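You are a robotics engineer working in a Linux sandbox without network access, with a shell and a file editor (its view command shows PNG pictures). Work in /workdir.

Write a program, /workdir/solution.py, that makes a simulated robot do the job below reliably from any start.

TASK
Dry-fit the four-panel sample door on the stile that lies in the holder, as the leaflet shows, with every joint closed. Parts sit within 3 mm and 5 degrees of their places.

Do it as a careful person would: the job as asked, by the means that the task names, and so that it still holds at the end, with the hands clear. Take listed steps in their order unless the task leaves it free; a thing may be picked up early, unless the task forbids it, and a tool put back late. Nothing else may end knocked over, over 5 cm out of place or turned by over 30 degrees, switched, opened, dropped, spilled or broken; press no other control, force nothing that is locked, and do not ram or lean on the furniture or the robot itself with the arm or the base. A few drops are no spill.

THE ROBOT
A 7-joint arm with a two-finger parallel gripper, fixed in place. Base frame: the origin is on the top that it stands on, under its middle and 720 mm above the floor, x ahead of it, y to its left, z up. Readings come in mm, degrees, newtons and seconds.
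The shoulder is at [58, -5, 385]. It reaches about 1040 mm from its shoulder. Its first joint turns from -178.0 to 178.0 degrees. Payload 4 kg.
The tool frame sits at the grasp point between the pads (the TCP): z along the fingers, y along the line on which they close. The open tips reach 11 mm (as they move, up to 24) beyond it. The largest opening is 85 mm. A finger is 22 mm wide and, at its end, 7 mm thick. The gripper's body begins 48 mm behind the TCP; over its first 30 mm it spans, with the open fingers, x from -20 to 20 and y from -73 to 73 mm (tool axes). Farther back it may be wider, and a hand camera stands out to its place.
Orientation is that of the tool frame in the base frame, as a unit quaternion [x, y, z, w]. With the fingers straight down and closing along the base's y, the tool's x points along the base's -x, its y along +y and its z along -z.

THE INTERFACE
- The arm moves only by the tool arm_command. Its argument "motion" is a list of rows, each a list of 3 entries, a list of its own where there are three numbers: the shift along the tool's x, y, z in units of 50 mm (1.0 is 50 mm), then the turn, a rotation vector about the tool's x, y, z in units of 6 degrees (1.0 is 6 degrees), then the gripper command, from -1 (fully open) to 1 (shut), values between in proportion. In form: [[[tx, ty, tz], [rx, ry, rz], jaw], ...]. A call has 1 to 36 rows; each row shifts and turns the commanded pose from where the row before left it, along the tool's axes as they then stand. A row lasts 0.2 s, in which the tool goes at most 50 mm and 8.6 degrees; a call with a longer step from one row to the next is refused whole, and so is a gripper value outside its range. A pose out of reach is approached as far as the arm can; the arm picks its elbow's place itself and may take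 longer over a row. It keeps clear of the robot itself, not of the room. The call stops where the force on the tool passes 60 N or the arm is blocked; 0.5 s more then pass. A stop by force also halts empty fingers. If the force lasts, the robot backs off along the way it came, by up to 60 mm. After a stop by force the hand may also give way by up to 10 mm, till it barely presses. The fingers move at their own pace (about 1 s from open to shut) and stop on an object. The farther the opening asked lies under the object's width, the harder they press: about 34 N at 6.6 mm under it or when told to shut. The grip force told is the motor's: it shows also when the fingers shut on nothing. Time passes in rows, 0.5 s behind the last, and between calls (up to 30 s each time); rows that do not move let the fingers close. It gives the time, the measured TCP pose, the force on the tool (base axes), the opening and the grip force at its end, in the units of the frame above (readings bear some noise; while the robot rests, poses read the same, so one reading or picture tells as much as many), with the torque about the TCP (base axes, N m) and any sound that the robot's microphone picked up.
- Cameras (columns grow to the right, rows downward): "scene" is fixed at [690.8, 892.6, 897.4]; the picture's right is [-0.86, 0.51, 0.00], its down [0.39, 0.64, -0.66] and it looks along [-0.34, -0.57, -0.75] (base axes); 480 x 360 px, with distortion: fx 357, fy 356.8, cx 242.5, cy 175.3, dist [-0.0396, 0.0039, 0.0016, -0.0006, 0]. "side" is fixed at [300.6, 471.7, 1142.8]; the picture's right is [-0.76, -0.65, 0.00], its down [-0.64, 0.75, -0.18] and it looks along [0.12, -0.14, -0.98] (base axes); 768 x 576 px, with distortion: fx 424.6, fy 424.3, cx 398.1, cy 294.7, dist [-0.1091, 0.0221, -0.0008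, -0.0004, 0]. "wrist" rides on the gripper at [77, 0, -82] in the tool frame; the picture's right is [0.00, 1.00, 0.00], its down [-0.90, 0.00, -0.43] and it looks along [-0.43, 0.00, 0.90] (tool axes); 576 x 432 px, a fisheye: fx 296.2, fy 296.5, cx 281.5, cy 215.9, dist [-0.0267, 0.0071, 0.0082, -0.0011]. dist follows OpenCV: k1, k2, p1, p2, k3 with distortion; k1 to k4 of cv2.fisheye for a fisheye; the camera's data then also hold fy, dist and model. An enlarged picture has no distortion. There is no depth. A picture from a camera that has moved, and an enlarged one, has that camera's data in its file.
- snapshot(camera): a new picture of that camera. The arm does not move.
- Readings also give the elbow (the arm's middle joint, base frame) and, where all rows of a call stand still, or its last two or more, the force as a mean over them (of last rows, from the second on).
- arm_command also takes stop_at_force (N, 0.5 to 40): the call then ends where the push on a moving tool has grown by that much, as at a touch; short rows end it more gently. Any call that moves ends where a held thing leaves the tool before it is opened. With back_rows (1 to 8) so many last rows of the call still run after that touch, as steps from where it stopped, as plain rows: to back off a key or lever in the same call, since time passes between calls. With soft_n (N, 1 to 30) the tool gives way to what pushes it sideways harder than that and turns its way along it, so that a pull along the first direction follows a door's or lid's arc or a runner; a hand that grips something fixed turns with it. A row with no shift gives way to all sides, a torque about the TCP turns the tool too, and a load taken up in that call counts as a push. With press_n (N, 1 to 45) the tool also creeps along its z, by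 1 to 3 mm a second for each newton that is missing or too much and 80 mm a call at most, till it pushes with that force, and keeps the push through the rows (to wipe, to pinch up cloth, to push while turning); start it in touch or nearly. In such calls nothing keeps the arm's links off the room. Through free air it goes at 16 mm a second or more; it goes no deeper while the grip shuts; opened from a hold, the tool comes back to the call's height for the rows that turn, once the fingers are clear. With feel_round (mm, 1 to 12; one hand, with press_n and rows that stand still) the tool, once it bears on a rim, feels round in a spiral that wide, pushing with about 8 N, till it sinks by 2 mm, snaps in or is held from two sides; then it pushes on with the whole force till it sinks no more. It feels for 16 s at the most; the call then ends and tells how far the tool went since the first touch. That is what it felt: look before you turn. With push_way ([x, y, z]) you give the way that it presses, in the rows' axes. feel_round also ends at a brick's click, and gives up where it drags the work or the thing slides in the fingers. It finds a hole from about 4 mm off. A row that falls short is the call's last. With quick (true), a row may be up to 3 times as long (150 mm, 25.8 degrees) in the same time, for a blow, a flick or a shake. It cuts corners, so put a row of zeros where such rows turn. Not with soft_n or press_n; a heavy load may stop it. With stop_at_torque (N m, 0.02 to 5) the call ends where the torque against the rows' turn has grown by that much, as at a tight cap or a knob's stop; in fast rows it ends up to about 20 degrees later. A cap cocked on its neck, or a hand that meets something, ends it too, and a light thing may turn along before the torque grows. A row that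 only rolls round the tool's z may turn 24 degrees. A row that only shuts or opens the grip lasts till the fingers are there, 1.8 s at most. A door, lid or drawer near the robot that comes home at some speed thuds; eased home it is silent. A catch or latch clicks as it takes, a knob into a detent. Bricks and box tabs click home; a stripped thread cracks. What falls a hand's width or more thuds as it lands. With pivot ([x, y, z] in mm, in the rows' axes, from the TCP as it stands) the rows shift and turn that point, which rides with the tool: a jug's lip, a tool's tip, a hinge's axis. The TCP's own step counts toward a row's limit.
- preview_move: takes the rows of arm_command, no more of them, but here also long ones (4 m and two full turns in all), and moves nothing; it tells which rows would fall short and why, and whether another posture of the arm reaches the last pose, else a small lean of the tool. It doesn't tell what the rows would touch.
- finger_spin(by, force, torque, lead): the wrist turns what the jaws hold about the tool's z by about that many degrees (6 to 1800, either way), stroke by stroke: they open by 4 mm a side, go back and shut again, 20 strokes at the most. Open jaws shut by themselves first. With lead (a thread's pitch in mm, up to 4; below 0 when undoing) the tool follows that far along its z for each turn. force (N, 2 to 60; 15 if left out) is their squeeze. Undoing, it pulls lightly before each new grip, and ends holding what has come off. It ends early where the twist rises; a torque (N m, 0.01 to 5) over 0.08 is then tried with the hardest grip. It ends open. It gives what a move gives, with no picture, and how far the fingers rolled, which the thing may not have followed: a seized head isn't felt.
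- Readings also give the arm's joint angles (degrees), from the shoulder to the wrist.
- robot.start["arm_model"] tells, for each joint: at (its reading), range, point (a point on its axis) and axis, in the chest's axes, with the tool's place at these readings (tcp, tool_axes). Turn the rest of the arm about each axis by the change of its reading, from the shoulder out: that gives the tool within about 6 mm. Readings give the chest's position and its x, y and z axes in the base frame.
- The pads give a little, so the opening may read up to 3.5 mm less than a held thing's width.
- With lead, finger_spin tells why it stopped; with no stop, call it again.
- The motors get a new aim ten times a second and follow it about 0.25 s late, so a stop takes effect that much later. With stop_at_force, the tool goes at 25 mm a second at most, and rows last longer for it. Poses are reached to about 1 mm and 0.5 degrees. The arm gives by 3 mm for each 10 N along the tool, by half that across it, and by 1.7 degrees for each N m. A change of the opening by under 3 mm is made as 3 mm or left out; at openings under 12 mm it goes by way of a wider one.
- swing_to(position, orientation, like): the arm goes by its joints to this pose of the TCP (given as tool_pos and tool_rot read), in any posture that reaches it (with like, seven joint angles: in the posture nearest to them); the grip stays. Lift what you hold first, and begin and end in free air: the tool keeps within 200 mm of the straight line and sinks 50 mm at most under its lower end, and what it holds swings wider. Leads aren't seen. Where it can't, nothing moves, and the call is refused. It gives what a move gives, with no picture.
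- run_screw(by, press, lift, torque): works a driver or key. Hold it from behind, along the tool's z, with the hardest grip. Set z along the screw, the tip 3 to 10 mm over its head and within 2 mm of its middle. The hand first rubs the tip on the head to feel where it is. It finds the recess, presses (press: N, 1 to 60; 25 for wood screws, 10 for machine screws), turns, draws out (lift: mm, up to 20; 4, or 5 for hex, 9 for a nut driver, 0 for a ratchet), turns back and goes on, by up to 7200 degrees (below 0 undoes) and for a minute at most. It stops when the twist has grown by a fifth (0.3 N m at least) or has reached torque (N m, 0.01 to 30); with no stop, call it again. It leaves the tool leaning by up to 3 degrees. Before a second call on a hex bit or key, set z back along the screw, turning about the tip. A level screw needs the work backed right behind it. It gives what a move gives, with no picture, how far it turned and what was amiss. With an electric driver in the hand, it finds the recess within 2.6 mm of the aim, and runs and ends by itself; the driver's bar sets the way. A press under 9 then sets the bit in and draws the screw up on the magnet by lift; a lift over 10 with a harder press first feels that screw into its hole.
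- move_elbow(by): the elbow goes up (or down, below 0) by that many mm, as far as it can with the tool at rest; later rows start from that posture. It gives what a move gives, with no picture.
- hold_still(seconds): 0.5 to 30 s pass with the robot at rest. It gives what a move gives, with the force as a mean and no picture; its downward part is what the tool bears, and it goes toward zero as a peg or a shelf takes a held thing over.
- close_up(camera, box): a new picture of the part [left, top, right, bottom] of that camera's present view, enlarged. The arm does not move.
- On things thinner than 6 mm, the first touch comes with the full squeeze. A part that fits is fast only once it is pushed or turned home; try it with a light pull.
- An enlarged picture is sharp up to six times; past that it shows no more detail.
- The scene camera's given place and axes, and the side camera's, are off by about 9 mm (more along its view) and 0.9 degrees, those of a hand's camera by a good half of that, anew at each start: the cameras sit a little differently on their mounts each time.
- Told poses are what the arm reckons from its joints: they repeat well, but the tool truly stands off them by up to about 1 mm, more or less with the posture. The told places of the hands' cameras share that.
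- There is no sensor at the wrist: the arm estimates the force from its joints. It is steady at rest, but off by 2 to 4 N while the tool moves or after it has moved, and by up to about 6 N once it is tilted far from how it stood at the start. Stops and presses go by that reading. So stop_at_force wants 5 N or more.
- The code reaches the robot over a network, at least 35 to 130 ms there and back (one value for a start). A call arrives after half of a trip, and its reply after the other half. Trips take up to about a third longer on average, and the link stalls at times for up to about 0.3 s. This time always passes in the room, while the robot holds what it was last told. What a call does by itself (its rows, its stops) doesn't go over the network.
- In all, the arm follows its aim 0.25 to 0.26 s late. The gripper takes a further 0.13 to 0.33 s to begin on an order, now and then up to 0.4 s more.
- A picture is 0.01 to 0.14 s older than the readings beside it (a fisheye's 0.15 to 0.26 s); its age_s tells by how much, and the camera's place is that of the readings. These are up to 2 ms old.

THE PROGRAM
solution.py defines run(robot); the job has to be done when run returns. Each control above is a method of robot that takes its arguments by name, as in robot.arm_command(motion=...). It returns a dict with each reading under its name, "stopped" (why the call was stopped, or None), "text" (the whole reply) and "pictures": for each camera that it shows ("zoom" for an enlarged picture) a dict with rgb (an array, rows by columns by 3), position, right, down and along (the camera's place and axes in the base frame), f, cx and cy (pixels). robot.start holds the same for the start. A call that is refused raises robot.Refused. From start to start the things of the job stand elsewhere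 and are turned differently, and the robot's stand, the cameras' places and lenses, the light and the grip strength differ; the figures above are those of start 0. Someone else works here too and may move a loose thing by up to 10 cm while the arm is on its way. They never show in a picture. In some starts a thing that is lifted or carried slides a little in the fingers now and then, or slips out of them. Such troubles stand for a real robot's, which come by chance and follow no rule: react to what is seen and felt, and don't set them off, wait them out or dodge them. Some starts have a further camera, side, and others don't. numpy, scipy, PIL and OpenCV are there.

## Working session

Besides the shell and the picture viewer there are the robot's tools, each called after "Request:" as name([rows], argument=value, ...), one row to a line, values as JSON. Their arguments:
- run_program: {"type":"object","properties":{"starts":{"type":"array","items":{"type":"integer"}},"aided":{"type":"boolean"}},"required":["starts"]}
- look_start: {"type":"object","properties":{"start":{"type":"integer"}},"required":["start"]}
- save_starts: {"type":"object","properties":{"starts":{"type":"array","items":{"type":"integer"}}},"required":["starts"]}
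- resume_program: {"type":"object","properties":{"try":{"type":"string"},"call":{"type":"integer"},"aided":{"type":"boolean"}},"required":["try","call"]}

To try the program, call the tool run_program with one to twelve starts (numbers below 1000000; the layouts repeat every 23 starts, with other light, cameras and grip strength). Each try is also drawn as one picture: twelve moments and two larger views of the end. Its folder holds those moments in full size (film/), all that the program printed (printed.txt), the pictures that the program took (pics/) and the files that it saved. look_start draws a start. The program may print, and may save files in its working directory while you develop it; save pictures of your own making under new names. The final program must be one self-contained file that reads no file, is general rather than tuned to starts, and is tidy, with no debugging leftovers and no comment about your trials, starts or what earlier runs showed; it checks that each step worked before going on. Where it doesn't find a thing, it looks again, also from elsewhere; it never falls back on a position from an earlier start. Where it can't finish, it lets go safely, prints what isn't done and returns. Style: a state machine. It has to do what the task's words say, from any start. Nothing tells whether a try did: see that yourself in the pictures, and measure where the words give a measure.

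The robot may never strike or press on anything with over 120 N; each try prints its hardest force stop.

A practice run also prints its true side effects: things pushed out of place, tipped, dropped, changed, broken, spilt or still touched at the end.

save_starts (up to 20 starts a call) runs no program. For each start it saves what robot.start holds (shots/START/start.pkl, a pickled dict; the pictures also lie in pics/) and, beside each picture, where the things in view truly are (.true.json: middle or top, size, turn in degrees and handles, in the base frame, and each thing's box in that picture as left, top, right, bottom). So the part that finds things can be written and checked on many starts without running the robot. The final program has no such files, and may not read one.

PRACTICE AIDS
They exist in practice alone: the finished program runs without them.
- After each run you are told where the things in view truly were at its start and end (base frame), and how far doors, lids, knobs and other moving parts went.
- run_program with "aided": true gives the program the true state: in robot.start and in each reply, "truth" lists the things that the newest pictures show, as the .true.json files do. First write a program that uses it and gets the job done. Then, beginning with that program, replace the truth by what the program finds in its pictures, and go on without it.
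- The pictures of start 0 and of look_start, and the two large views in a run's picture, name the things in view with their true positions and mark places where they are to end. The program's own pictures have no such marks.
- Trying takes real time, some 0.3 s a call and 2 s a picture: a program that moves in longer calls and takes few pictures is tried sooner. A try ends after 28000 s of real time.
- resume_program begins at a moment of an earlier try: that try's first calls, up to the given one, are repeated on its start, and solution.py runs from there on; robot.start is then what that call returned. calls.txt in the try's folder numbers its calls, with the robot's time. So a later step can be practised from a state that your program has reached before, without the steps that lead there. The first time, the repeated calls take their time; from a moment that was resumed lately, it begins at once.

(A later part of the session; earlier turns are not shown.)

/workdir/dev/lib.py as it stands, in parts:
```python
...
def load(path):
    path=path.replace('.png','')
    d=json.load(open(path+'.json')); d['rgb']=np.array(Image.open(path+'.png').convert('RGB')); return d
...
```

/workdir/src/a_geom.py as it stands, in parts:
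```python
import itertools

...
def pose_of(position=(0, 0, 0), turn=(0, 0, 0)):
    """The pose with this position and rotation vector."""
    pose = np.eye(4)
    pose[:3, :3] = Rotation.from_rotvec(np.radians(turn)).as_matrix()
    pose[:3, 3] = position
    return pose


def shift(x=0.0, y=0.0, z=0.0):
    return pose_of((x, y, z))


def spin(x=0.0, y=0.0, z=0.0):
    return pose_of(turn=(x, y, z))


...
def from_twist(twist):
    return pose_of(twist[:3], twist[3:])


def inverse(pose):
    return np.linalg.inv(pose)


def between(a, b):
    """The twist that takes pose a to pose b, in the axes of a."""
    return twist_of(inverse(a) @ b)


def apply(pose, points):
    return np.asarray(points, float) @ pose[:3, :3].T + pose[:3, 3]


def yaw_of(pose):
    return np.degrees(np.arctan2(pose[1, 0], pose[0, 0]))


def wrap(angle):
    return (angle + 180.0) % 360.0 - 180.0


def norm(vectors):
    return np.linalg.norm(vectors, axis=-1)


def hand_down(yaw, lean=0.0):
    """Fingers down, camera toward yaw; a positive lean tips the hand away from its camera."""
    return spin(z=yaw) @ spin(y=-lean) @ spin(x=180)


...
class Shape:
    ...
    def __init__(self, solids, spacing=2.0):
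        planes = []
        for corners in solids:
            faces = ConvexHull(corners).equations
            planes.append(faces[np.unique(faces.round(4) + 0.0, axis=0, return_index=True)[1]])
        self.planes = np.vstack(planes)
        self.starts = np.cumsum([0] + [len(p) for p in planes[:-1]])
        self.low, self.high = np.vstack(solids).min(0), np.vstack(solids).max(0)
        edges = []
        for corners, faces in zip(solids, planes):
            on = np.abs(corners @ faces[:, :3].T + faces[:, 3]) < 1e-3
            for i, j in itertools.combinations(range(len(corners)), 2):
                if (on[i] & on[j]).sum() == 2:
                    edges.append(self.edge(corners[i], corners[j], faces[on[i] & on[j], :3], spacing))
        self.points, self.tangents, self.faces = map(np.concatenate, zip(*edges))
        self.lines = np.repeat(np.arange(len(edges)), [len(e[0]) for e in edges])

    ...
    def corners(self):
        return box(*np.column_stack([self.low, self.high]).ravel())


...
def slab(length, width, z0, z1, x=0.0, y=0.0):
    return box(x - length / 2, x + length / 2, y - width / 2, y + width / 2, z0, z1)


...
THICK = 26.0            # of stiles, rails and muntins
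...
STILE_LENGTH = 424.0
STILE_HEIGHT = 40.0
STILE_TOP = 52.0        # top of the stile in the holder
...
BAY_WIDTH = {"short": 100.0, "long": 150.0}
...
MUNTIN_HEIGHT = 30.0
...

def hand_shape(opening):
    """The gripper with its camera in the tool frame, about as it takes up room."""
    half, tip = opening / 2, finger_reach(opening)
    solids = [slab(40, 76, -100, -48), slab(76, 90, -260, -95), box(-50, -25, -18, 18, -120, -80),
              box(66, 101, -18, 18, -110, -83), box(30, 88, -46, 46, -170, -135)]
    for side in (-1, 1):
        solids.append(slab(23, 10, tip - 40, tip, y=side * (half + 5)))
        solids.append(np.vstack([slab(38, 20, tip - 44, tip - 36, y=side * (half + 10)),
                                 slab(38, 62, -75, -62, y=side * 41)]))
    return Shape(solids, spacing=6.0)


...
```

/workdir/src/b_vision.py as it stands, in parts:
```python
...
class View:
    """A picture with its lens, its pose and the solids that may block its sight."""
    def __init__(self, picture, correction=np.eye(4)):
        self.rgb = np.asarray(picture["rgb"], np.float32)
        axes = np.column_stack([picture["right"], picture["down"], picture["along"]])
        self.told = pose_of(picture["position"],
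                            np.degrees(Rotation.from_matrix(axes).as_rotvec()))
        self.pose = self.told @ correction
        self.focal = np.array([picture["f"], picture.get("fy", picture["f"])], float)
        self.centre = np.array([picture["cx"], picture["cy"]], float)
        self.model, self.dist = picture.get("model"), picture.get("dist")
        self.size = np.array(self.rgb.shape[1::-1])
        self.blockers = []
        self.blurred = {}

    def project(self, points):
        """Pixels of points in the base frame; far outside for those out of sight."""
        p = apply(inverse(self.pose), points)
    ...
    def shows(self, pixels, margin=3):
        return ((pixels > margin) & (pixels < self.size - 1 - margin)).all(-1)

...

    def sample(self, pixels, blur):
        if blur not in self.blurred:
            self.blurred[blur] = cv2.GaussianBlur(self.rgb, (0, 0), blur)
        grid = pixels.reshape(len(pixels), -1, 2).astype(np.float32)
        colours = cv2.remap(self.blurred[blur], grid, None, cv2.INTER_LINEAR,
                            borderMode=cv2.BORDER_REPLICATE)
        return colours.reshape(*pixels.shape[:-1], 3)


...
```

```bash
cd /workdir; cat > src/c_survey.py <<'EOF'


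# ----------------------------------------------------------------------------
# Survey: finding things on the bench without a guess
# ----------------------------------------------------------------------------

class Survey:
    """Pictures laid flat onto level planes, in which the top outlines of things are sought."""

    CELL = 3.0
    BINS = 12

    def __init__(self, views, middle=(250, 0), half=900):
        self.views = views
        self.origin = np.asarray(middle[:2], float) - half
        steps = np.arange(0, 2 * half, self.CELL)
        self.grid = np.stack(np.meshgrid(steps, steps), -1) + self.origin
        self.planes = {}
        self.bench, self.bare = self.find_bench()

    def flatten(self, view, z):
        """The picture as it falls on the plane at height z, and where that is valid."""
        points = np.dstack([self.grid, np.full(self.grid.shape[:2], z)])
        pixels = view.project(points)
        cells = np.clip(pixels, 0, view.size - 1).astype(int)
        valid = view.shows(pixels) & view.clear()[cells[..., 1], cells[..., 0]]
        return view.sample(pixels, 0.7), valid

    def find_bench(self):
        """The cells within the bench top, and those where its green shows."""
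        bare = np.zeros(self.grid.shape[:2], bool)
        for view in self.views:
            flat, valid = self.flatten(view, 0.0)
            bare |= valid & is_green(flat)
        bare = cv2.morphologyEx(bare.astype(np.uint8), cv2.MORPH_OPEN, np.ones((3, 3)))
        _, labels, stats, _ = cv2.connectedComponentsWithStats(bare)
        large = np.isin(labels, 1 + np.flatnonzero(stats[1:, cv2.CC_STAT_AREA] > 400))
        bench = np.zeros_like(bare)
        if large.any():
            cv2.fillConvexPoly(bench, cv2.convexHull(cv2.findNonZero(large.astype(np.uint8))), 1)
        return cv2.dilate(bench, np.ones((21, 21))) > 0, bare > 0

    def edges(self, z):
        """For each direction of a normal, how plainly the pictures show an edge at this height."""
        if z not in self.planes:
            angles = np.pi * np.arange(self.BINS) / self.BINS
            total = np.zeros((self.BINS, *self.grid.shape[:2]), np.float32)
            count = np.zeros(self.grid.shape[:2], np.float32)
            for view in self.views:
                flat, valid = self.flatten(view, z)
                gx, gy = (cv2.Sobel(flat, cv2.CV_32F, *axis) / 8 for axis in ((1, 0), (0, 1)))
                xx, xy, yy = (gx * gx).sum(2), (gx * gy).sum(2), (gy * gy).sum(2)
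                strength = np.sqrt(xx + yy)
                strength = valid * strength / (strength + 12) / (xx + yy + 1e-3)
                for k, angle in enumerate(angles):
                    agree = (xx - yy) * float(np.cos(2 * angle)) + 2 * xy * float(np.sin(2 * angle))
                    total[k] += np.maximum(agree * strength, 0)
                count += valid
            total /= np.maximum(count, 1)
            self.planes[z] = np.stack([cv2.GaussianBlur(t, (0, 0), 0.8) for t in total])
        return self.planes[z]

    def cells(self, points):
        return np.rint((np.asarray(points)[..., :2] - self.origin) / self.CELL).astype(int)

    def claim(self, shape, pose):
        """Leave the room that a known thing takes out of further searches."""
        taken = np.zeros(self.bare.shape, np.uint8)
        cv2.fillConvexPoly(taken, cv2.convexHull(self.cells(apply(pose, shape.corners()))), 1)
        self.bench = self.bench & (taken == 0)

    def candidates(self, outline, count=4):
        """The likeliest places, as (score, pose on the bench), of an outline of (z, length, width, x, y)."""
        height, width = self.bare.shape
        spots = np.flatnonzero(self.bench & ~self.bare)
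        if not len(spots):
            return []
        sides = []
        for z, length, across, x, y in outline:
            for axis, (run, gap) in enumerate(((length, across), (across, length))):
                marks = np.linspace(-0.45, 0.45, int(np.clip(run / 14, 3, 14))) * run
                points = np.array(list(itertools.product(marks, (-gap / 2, gap / 2))))
                sides.append((z, axis, (points[:, ::-1] if axis else points) + (x, y)))
        yaws = np.arange(0, 180, 1.5 if outline[0][1] > 300 else 3.0)
        best, best_yaw = np.zeros(len(spots)), np.zeros(len(spots))
        for yaw in yaws:
            sums, weights = np.zeros((2, len(spots)), np.float32), np.zeros(2)
            for z, axis, points in sides:
                normal = round((yaw + 90 * (1 - axis)) * self.BINS / 180) % self.BINS
                plane = self.edges(z)[normal].ravel()
                steps = np.rint(points @ spin(z=yaw)[:2, :2].T / self.CELL).astype(int) @ (1, width)
                for step in steps:
                    sums[axis] += plane.take(spots + step, mode="clip")
                weights[axis] += len(steps)
            score = np.sqrt(sums[0] * sums[1] / weights.prod())
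            best_yaw[score > best] = yaw
            best = np.maximum(best, score)
        places, found = self.grid.reshape(-1, 2)[spots], []
        for _ in range(count):
            k = best.argmax()
            found.append((float(best[k]), shift(*places[k]) @ spin(z=best_yaw[k])))
            best[norm(places - places[k]) < 15] = 0
        return found


def is_green(rgb):
    red, green, blue = np.moveaxis(rgb, -1, 0)
    return (green > 1.12 * red + 2) & (green > 0.98 * blue)


HOLDER_OUTLINE = ([(STILE_TOP, STILE_LENGTH, THICK, 0, 0), (12, 470, 100, 0, 0)]
                  + [(36, 22, 67, s * 224, 0) for s in (-1, 1)]
                  + [(36, 89, 67, s * 145.5, 0) for s in (-1, 1)])
STILE_OUTLINE = [(STILE_HEIGHT, STILE_LENGTH, THICK, 0, 0)]
MUNTIN_OUTLINE = {bay: [(MUNTIN_HEIGHT, width - 2, THICK, 0, 0)] for bay, width in BAY_WIDTH.items()}
BLOCK_OUTLINE = [(34, 100, 270, 0, 0)]
STAND_OUTLINE = [(12, 130, 220, 0, 0)] + [(20, 130, 23, 0, y) for y in (-90, -30, 30, 90)]
EOF
python3 - <<'EOF'
s=open('/workdir/src/b_vision.py').read()
s=s.replace('''        self.blurred = {}

''','''        self.blurred = {}
        self.unblocked = None

''',1)
s=s.replace('''    def sample(self, pixels, blur):''','''    def clear(self):
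        """The pixels that none of the blockers covers."""
        if self.unblocked is None:
            covered = np.zeros(self.rgb.shape[:2], np.uint8)
            for shape, pose, _ in self.blockers:
                for solid in shape.solids:
                    rim = (solid[:, None] + solid) / 2
                    pixels = self.project(apply(pose, rim.reshape(-1, 3)))
                    pixels = pixels[pixels[:, 0] > -1e3].astype(np.int32)
                    if len(pixels):
                        cv2.fillConvexPoly(covered, cv2.convexHull(pixels), 1)
            self.unblocked = cv2.dilate(covered, np.ones((13, 13))) == 0
        return self.unblocked

    def sample(self, pixels, blur):''')
open('/workdir/src/b_vision.py','w').write(s)
s=open('/workdir/src/a_geom.py').read()
s=s.replace("        planes = []\n        for corners in solids:","        self.solids, planes = solids, []\n        for corners in solids:")
open('/workdir/src/a_geom.py','w').write(s)
EOF
cat > dev/t4.py <<'EOF'
exec(open('/workdir/dev/lib.py').read())
for s in range(12):
    d=pickle.load(open(f'shots/{s}/start.pkl','rb')); tr=json.load(open(f'shots/{s}/pics/000_scene.true.json'))['things']
    h=[t for t in tr if t['name']=='door stile' and t['tilt']==0][0]
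    t=time.time(); S=Survey([View(d['pictures']['scene'])]); c=S.candidates(HOLDER_OUTLINE,3)
    print(s,h['centre'],h['yaw'],[(round(a,2),p[:2,3].tolist(),round(yaw_of(p))) for a,p in c],round(time.time()-t,1),(S.bench&~S.bare).sum())
EOF
python3 dev/t4.py
```

```text
0 [265.0, 270.0, 32.0] 90.0 [(0.39, [235.0, 288.0], 88), (0.34, [262.0, 288.0], 88), (0.34, [235.0, 273.0], 88)] 1.7 70099
1 [265.0, 270.0, 32.0] 90.0 [(0.41, [274.0, 273.0], 90), (0.37, [301.0, 273.0], 90), (0.34, [316.0, 276.0], 96)] 1.6 65509
2 [308.0, -67.0, 32.0] 45.0 [(0.34, [295.0, -75.0], 45), (0.31, [283.0, -84.0], 45), (0.3, [259.0, -108.0], 45)] 1.9 83343
3 [265.0, 270.0, 32.0] 90.0 [(0.34, [280.0, 306.0], 90), (0.33, [283.0, 279.0], 92), (0.31, [292.0, 297.0], 93)] 1.6 64457
4 [265.0, 270.0, 32.0] 90.0 [(0.44, [253.0, 270.0], 90), (0.37, [268.0, 270.0], 94), (0.37, [283.0, 270.0], 88)] 1.6 61720
5 [308.0, -67.0, 32.0] 45.0 [(0.47, [286.0, -72.0], 46), (0.42, [298.0, -81.0], 40), (0.4, [307.0, -93.0], 45)] 1.7 72086
6 [265.0, 270.0, 32.0] 90.0 [(0.33, [241.0, 252.0], 88), (0.31, [241.0, 237.0], 88), (0.3, [256.0, 255.0], 92)] 1.7 73833
7 [308.0, -67.0, 32.0] 45.0 [(0.44, [301.0, -81.0], 46), (0.36, [316.0, -93.0], 51), (0.35, [289.0, -93.0], 46)] 1.7 72737
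8 [265.0, 270.0, 32.0] 90.0 [(0.38, [268.0, 270.0], 88), (0.34, [253.0, 270.0], 90), (0.34, [259.0, 315.0], 90)] 1.3 60134
9 [265.0, 220.0, 32.0] 90.0 [(0.35, [265.0, 183.0], 90), (0.33, [274.0, 204.0], 92), (0.31, [286.0, 183.0], 94)] 1.6 71788
10 [265.0, 270.0, 32.0] 90.0 [(0.44, [265.0, 252.0], 90), (0.4, [289.0, 252.0], 87), (0.36, [265.0, 228.0], 90)] 1.3 61814
11 [265.0, 270.0, 32.0] 90.0 [(0.4, [271.0, 249.0], 92), (0.36, [286.0, 249.0], 94), (0.34, [268.0, 234.0], 90)] 1.5 70630
```

```bash
cd /workdir; cat > src/d_arm.py <<'EOF'


# ----------------------------------------------------------------------------
# The arm: reach, moves and pictures
# ----------------------------------------------------------------------------

class Trouble(Exception):
    """A step did not work out."""


class Arm:
    """The robot, with the pose that it was last told (aim) and the pose that it reads (pose)."""

    FULL_OPENING = 85.0

    def __init__(self, robot):
        self.robot = robot
        model = robot.start["arm_model"]
        shoulder, elbow, wrist = (np.array(model["point"][i]) for i in (1, 3, 5))
        self.shoulder = np.array([*model["point"][0][:2], shoulder[2]]) + robot.start["chest position"]
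        self.links = norm(np.array([elbow - shoulder, wrist - elbow, model["tcp"] - wrist]))
        self.limits = np.array(model["range"])
        self.jaw = -1.0
        self.mount = np.eye(4)
        self.read(robot.start)
        self.aim = self.pose
        self.wrist_lens = View(robot.start["pictures"]["wrist"])
        self.camera = inverse(self.pose) @ self.wrist_lens.told

    def read(self, reply):
        self.reply = reply
        self.pose = pose_of(reply["tool_pos"], np.degrees(Rotation.from_quat(reply["tool_rot"]).as_rotvec()))
        self.force = np.array(reply.get("mean force", reply["wrist_force"]), float)
        self.opening = reply["gripper_width"]
        self.stopped = reply.get("stopped")

    # -- reach

    def posture(self, tool):
        """Joint angles for a tool pose with the elbow up, and the room left to the joint limits."""
        upper, fore, hand = self.links
        x, y, z = tool[:3, 3] - hand * tool[:3, 2] - self.shoulder
        cosine = (x * x + y * y + z * z - upper ** 2 - fore ** 2) / (2 * upper * fore)
        elbow = np.arccos(np.clip(cosine, -1, 1))
        base = np.arctan2(y, x)
        lift = np.arctan2(np.hypot(x, y), z) - np.arctan2(fore * np.sin(elbow), upper + fore * np.cos(elbow))
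        base, lift, elbow = np.degrees([base, lift, elbow])
        rest = (spin(y=-lift - elbow) @ spin(z=-base) @ tool @ spin(z=180))[:3, :3]
        roll, pitch, turn = np.degrees([np.arctan2(rest[1, 2], rest[0, 2]), np.arccos(np.clip(rest[2, 2], -1, 1)),
                                        np.arctan2(rest[2, 1], -rest[2, 0])])
        if abs(roll) > 120:
            roll, pitch, turn = wrap(roll + 180), -pitch, wrap(turn + 180)
        joints = np.array([base, lift, 0, elbow, -roll, pitch, -turn])
        room = np.minimum(joints - self.limits[:, 0], self.limits[:, 1] - joints)
        room[3] = min(2.5 * (self.limits[3, 1] - elbow), elbow - 22)
        return joints, float(room.min())

    def room(self, *tools):
        return min(self.posture(tool)[1] for tool in tools)

    def bearing(self, point):
        return float(np.degrees(np.arctan2(*(np.asarray(point)[:2] - self.shoulder[:2])[::-1])))

    def arc(self, start, goal, count):
        """Poses from start to goal, in which the wrist goes round the base and never winds up."""
        def polar(tool):
            wrist = tool[:3, 3] - self.links[2] * tool[:3, 2]
            bearing = self.bearing(wrist)
            yaw = np.degrees(np.arctan2(tool[0, 1], -tool[1, 1]))
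            tilt = between(hand_down(yaw), tool)[3:]
            return np.r_[bearing, norm(wrist[:2] - self.shoulder[:2]), tool[2, 3], wrap(yaw - bearing), tilt]

        poses = []
        for bearing, radius, z, yaw, *tilt in np.linspace(polar(start), polar(goal), count + 1)[1:]:
            tool = hand_down(bearing + yaw) @ spin(*tilt)
            tool[:3, 3] = self.shoulder + radius * spin(z=bearing)[:3, 0] + self.links[2] * tool[:3, 2]
            tool[2, 3] = z
            poses.append(tool)
        return poses

    # -- moves

    def follow(self, poses, step=30.0, turn=6.0, rest=1, **options):
        """Go through the poses in straight rows; False if a call was stopped on the way."""
        rows, last = [], self.aim
        for goal in poses:
            start, twist = last, between(last, goal)
            count = int(np.ceil(max(norm(twist[:3]) / step, norm(twist[3:]) / turn, 1e-6)))
            for k in range(1, count + 1):
                pose = start @ from_twist(twist * k / count)
                rows.append((between(last, pose), pose))
                last = pose
        rows += [(np.zeros(6), last)] * rest
        for first in range(0, len(rows), 36):
            batch = rows[first:first + 36]
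            motion = [[(t[:3] / 50).tolist(), (t[3:] / 6).tolist(), self.jaw] for t, _ in batch]
            self.read(self.robot.arm_command(motion=motion, **options))
            self.aim = batch[-1][1]
            error = between(self.aim, self.pose)
            if self.stopped or norm(error[:3]) > 15 or norm(error[3:]) > 5:
                self.aim = self.pose
                return False
        return True

    def move(self, *poses, **options):
        """Go through free air; being stopped is trouble."""
        if not self.follow(poses, **options):
            raise Trouble(f"the arm stopped short: {self.stopped}")
        error = between(self.aim, self.pose)
        drift = np.r_[0.3 * error[:3] if norm(error[:3]) < 1.2 else 0.8 * error[:3],
                      error[3:] * (norm(error[3:]) > 0.8)]
        self.aim = self.aim @ from_twist(drift)

    def swing(self, goal):
        """Go by the joints, into the elbow-up posture."""
        try:
            self.read(self.robot.swing_to(position=goal[:3, 3].tolist(),
                                          orientation=Rotation.from_matrix(goal[:3, :3]).as_quat().tolist(),
                                          like=self.posture(goal)[0].tolist()))
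        except self.robot.Refused as refusal:
            raise Trouble(f"no way to swing the arm: {refusal}") from None
        self.aim = self.pose if self.stopped else goal
        if self.stopped:
            raise Trouble(f"the arm stopped short: {self.stopped}")

    def grip(self, opening):
        self.jaw = float(np.clip(1 - 2 * opening / self.FULL_OPENING, -1, 1))
        self.follow([], rest=4)

    # -- pictures

    def snapshot(self):
        return self.wrist_view(self.robot.snapshot(camera="wrist"), "wrist")

    def close_up(self, points, margin=8.0):
        """An enlarged picture of the hand camera that holds these points."""
        lens = self.wrist_lens
        lens.pose = self.pose @ self.camera @ self.mount
        box = frame_around(lens, points, margin)
        return self.wrist_view(self.robot.close_up(camera="wrist", box=box), "zoom")

    def wrist_view(self, reply, name):
        view = View(reply["pictures"][name], self.mount)
        view.blockers = [(hand_shape(round(self.opening), with_camera=False), self.pose, 1.0)]
        return view


def frame_around(view, points, margin):
    """A box for close_up around the points, no smaller than the camera can enlarge sharply."""
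    pixels = view.project(np.asarray(points, float))
    pixels = np.clip(pixels[pixels[:, 0] > -1e3], 0, view.size - 1)
    if not len(pixels):
        return [0, 0, *view.size.tolist()]
    low, high = pixels.min(0) - margin, pixels.max(0) + margin
    half = np.minimum(np.maximum((high - low) / 2, view.size[0] / 12), view.size / 2)
    middle = np.clip((low + high) / 2, half, view.size - half)
    return np.r_[middle - half, middle + half].round().tolist()
EOF
python3 - <<'EOF'
s=open('/workdir/src/a_geom.py').read()
s=s.replace('''def hand_shape(opening):''','''@functools.cache
def hand_shape(opening, with_camera=True):''')
s=s.replace('''    solids = [slab(40, 76, -100, -48), slab(76, 90, -260, -95), box(-50, -25, -18, 18, -120, -80),
              box(66, 101, -18, 18, -110, -83), box(30, 88, -46, 46, -170, -135)]
''','''    solids = [slab(40, 76, -100, -48)]
    if with_camera:
        solids += [slab(76, 90, -260, -95), box(-50, -25, -18, 18, -120, -80),
                   box(66, 101, -18, 18, -110, -80), box(30, 88, -46, 46, -170, -135)]
''').replace("import itertools","import functools\nimport itertools")
open('/workdir/src/a_geom.py','w').write(s)
EOF
cat > /tmp/main.py <<'EOF'
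def run(robot):
    arm=Arm(robot)
    S=Survey([View(robot.start['pictures']['scene'])]); door=S.candidates(HOLDER_OUTLINE,1)[0][1]
    arm.move(shift(z=max(0,400-arm.pose[2,3]))@arm.pose)
    def above(p,z,lean):
        T=hand_down(arm.bearing(p),lean); T[:3,3]=np.r_[p[:2],z]-(T@arm.camera)[:3,3]; return T
    first=True
    for u in (0,-170,-380,170,380):
        p=apply(door,[u,0,0]); p=p+40*spin(z=arm.bearing(p))[:3,0]
        T=max((above(p,500,l) for l in (12,20,28)),key=lambda T:min(arm.room(T),10))
        print(u,arm.posture(T))
        if first: arm.swing(T)
        else: arm.move(*arm.arc(arm.aim,T,8),step=45)
        first=False
        print(arm.reply['joint angles'])
        arm.snapshot()
EOF
cat src/[a-d]_*.py /tmp/main.py > solution.py
```

```text
(no output)
```

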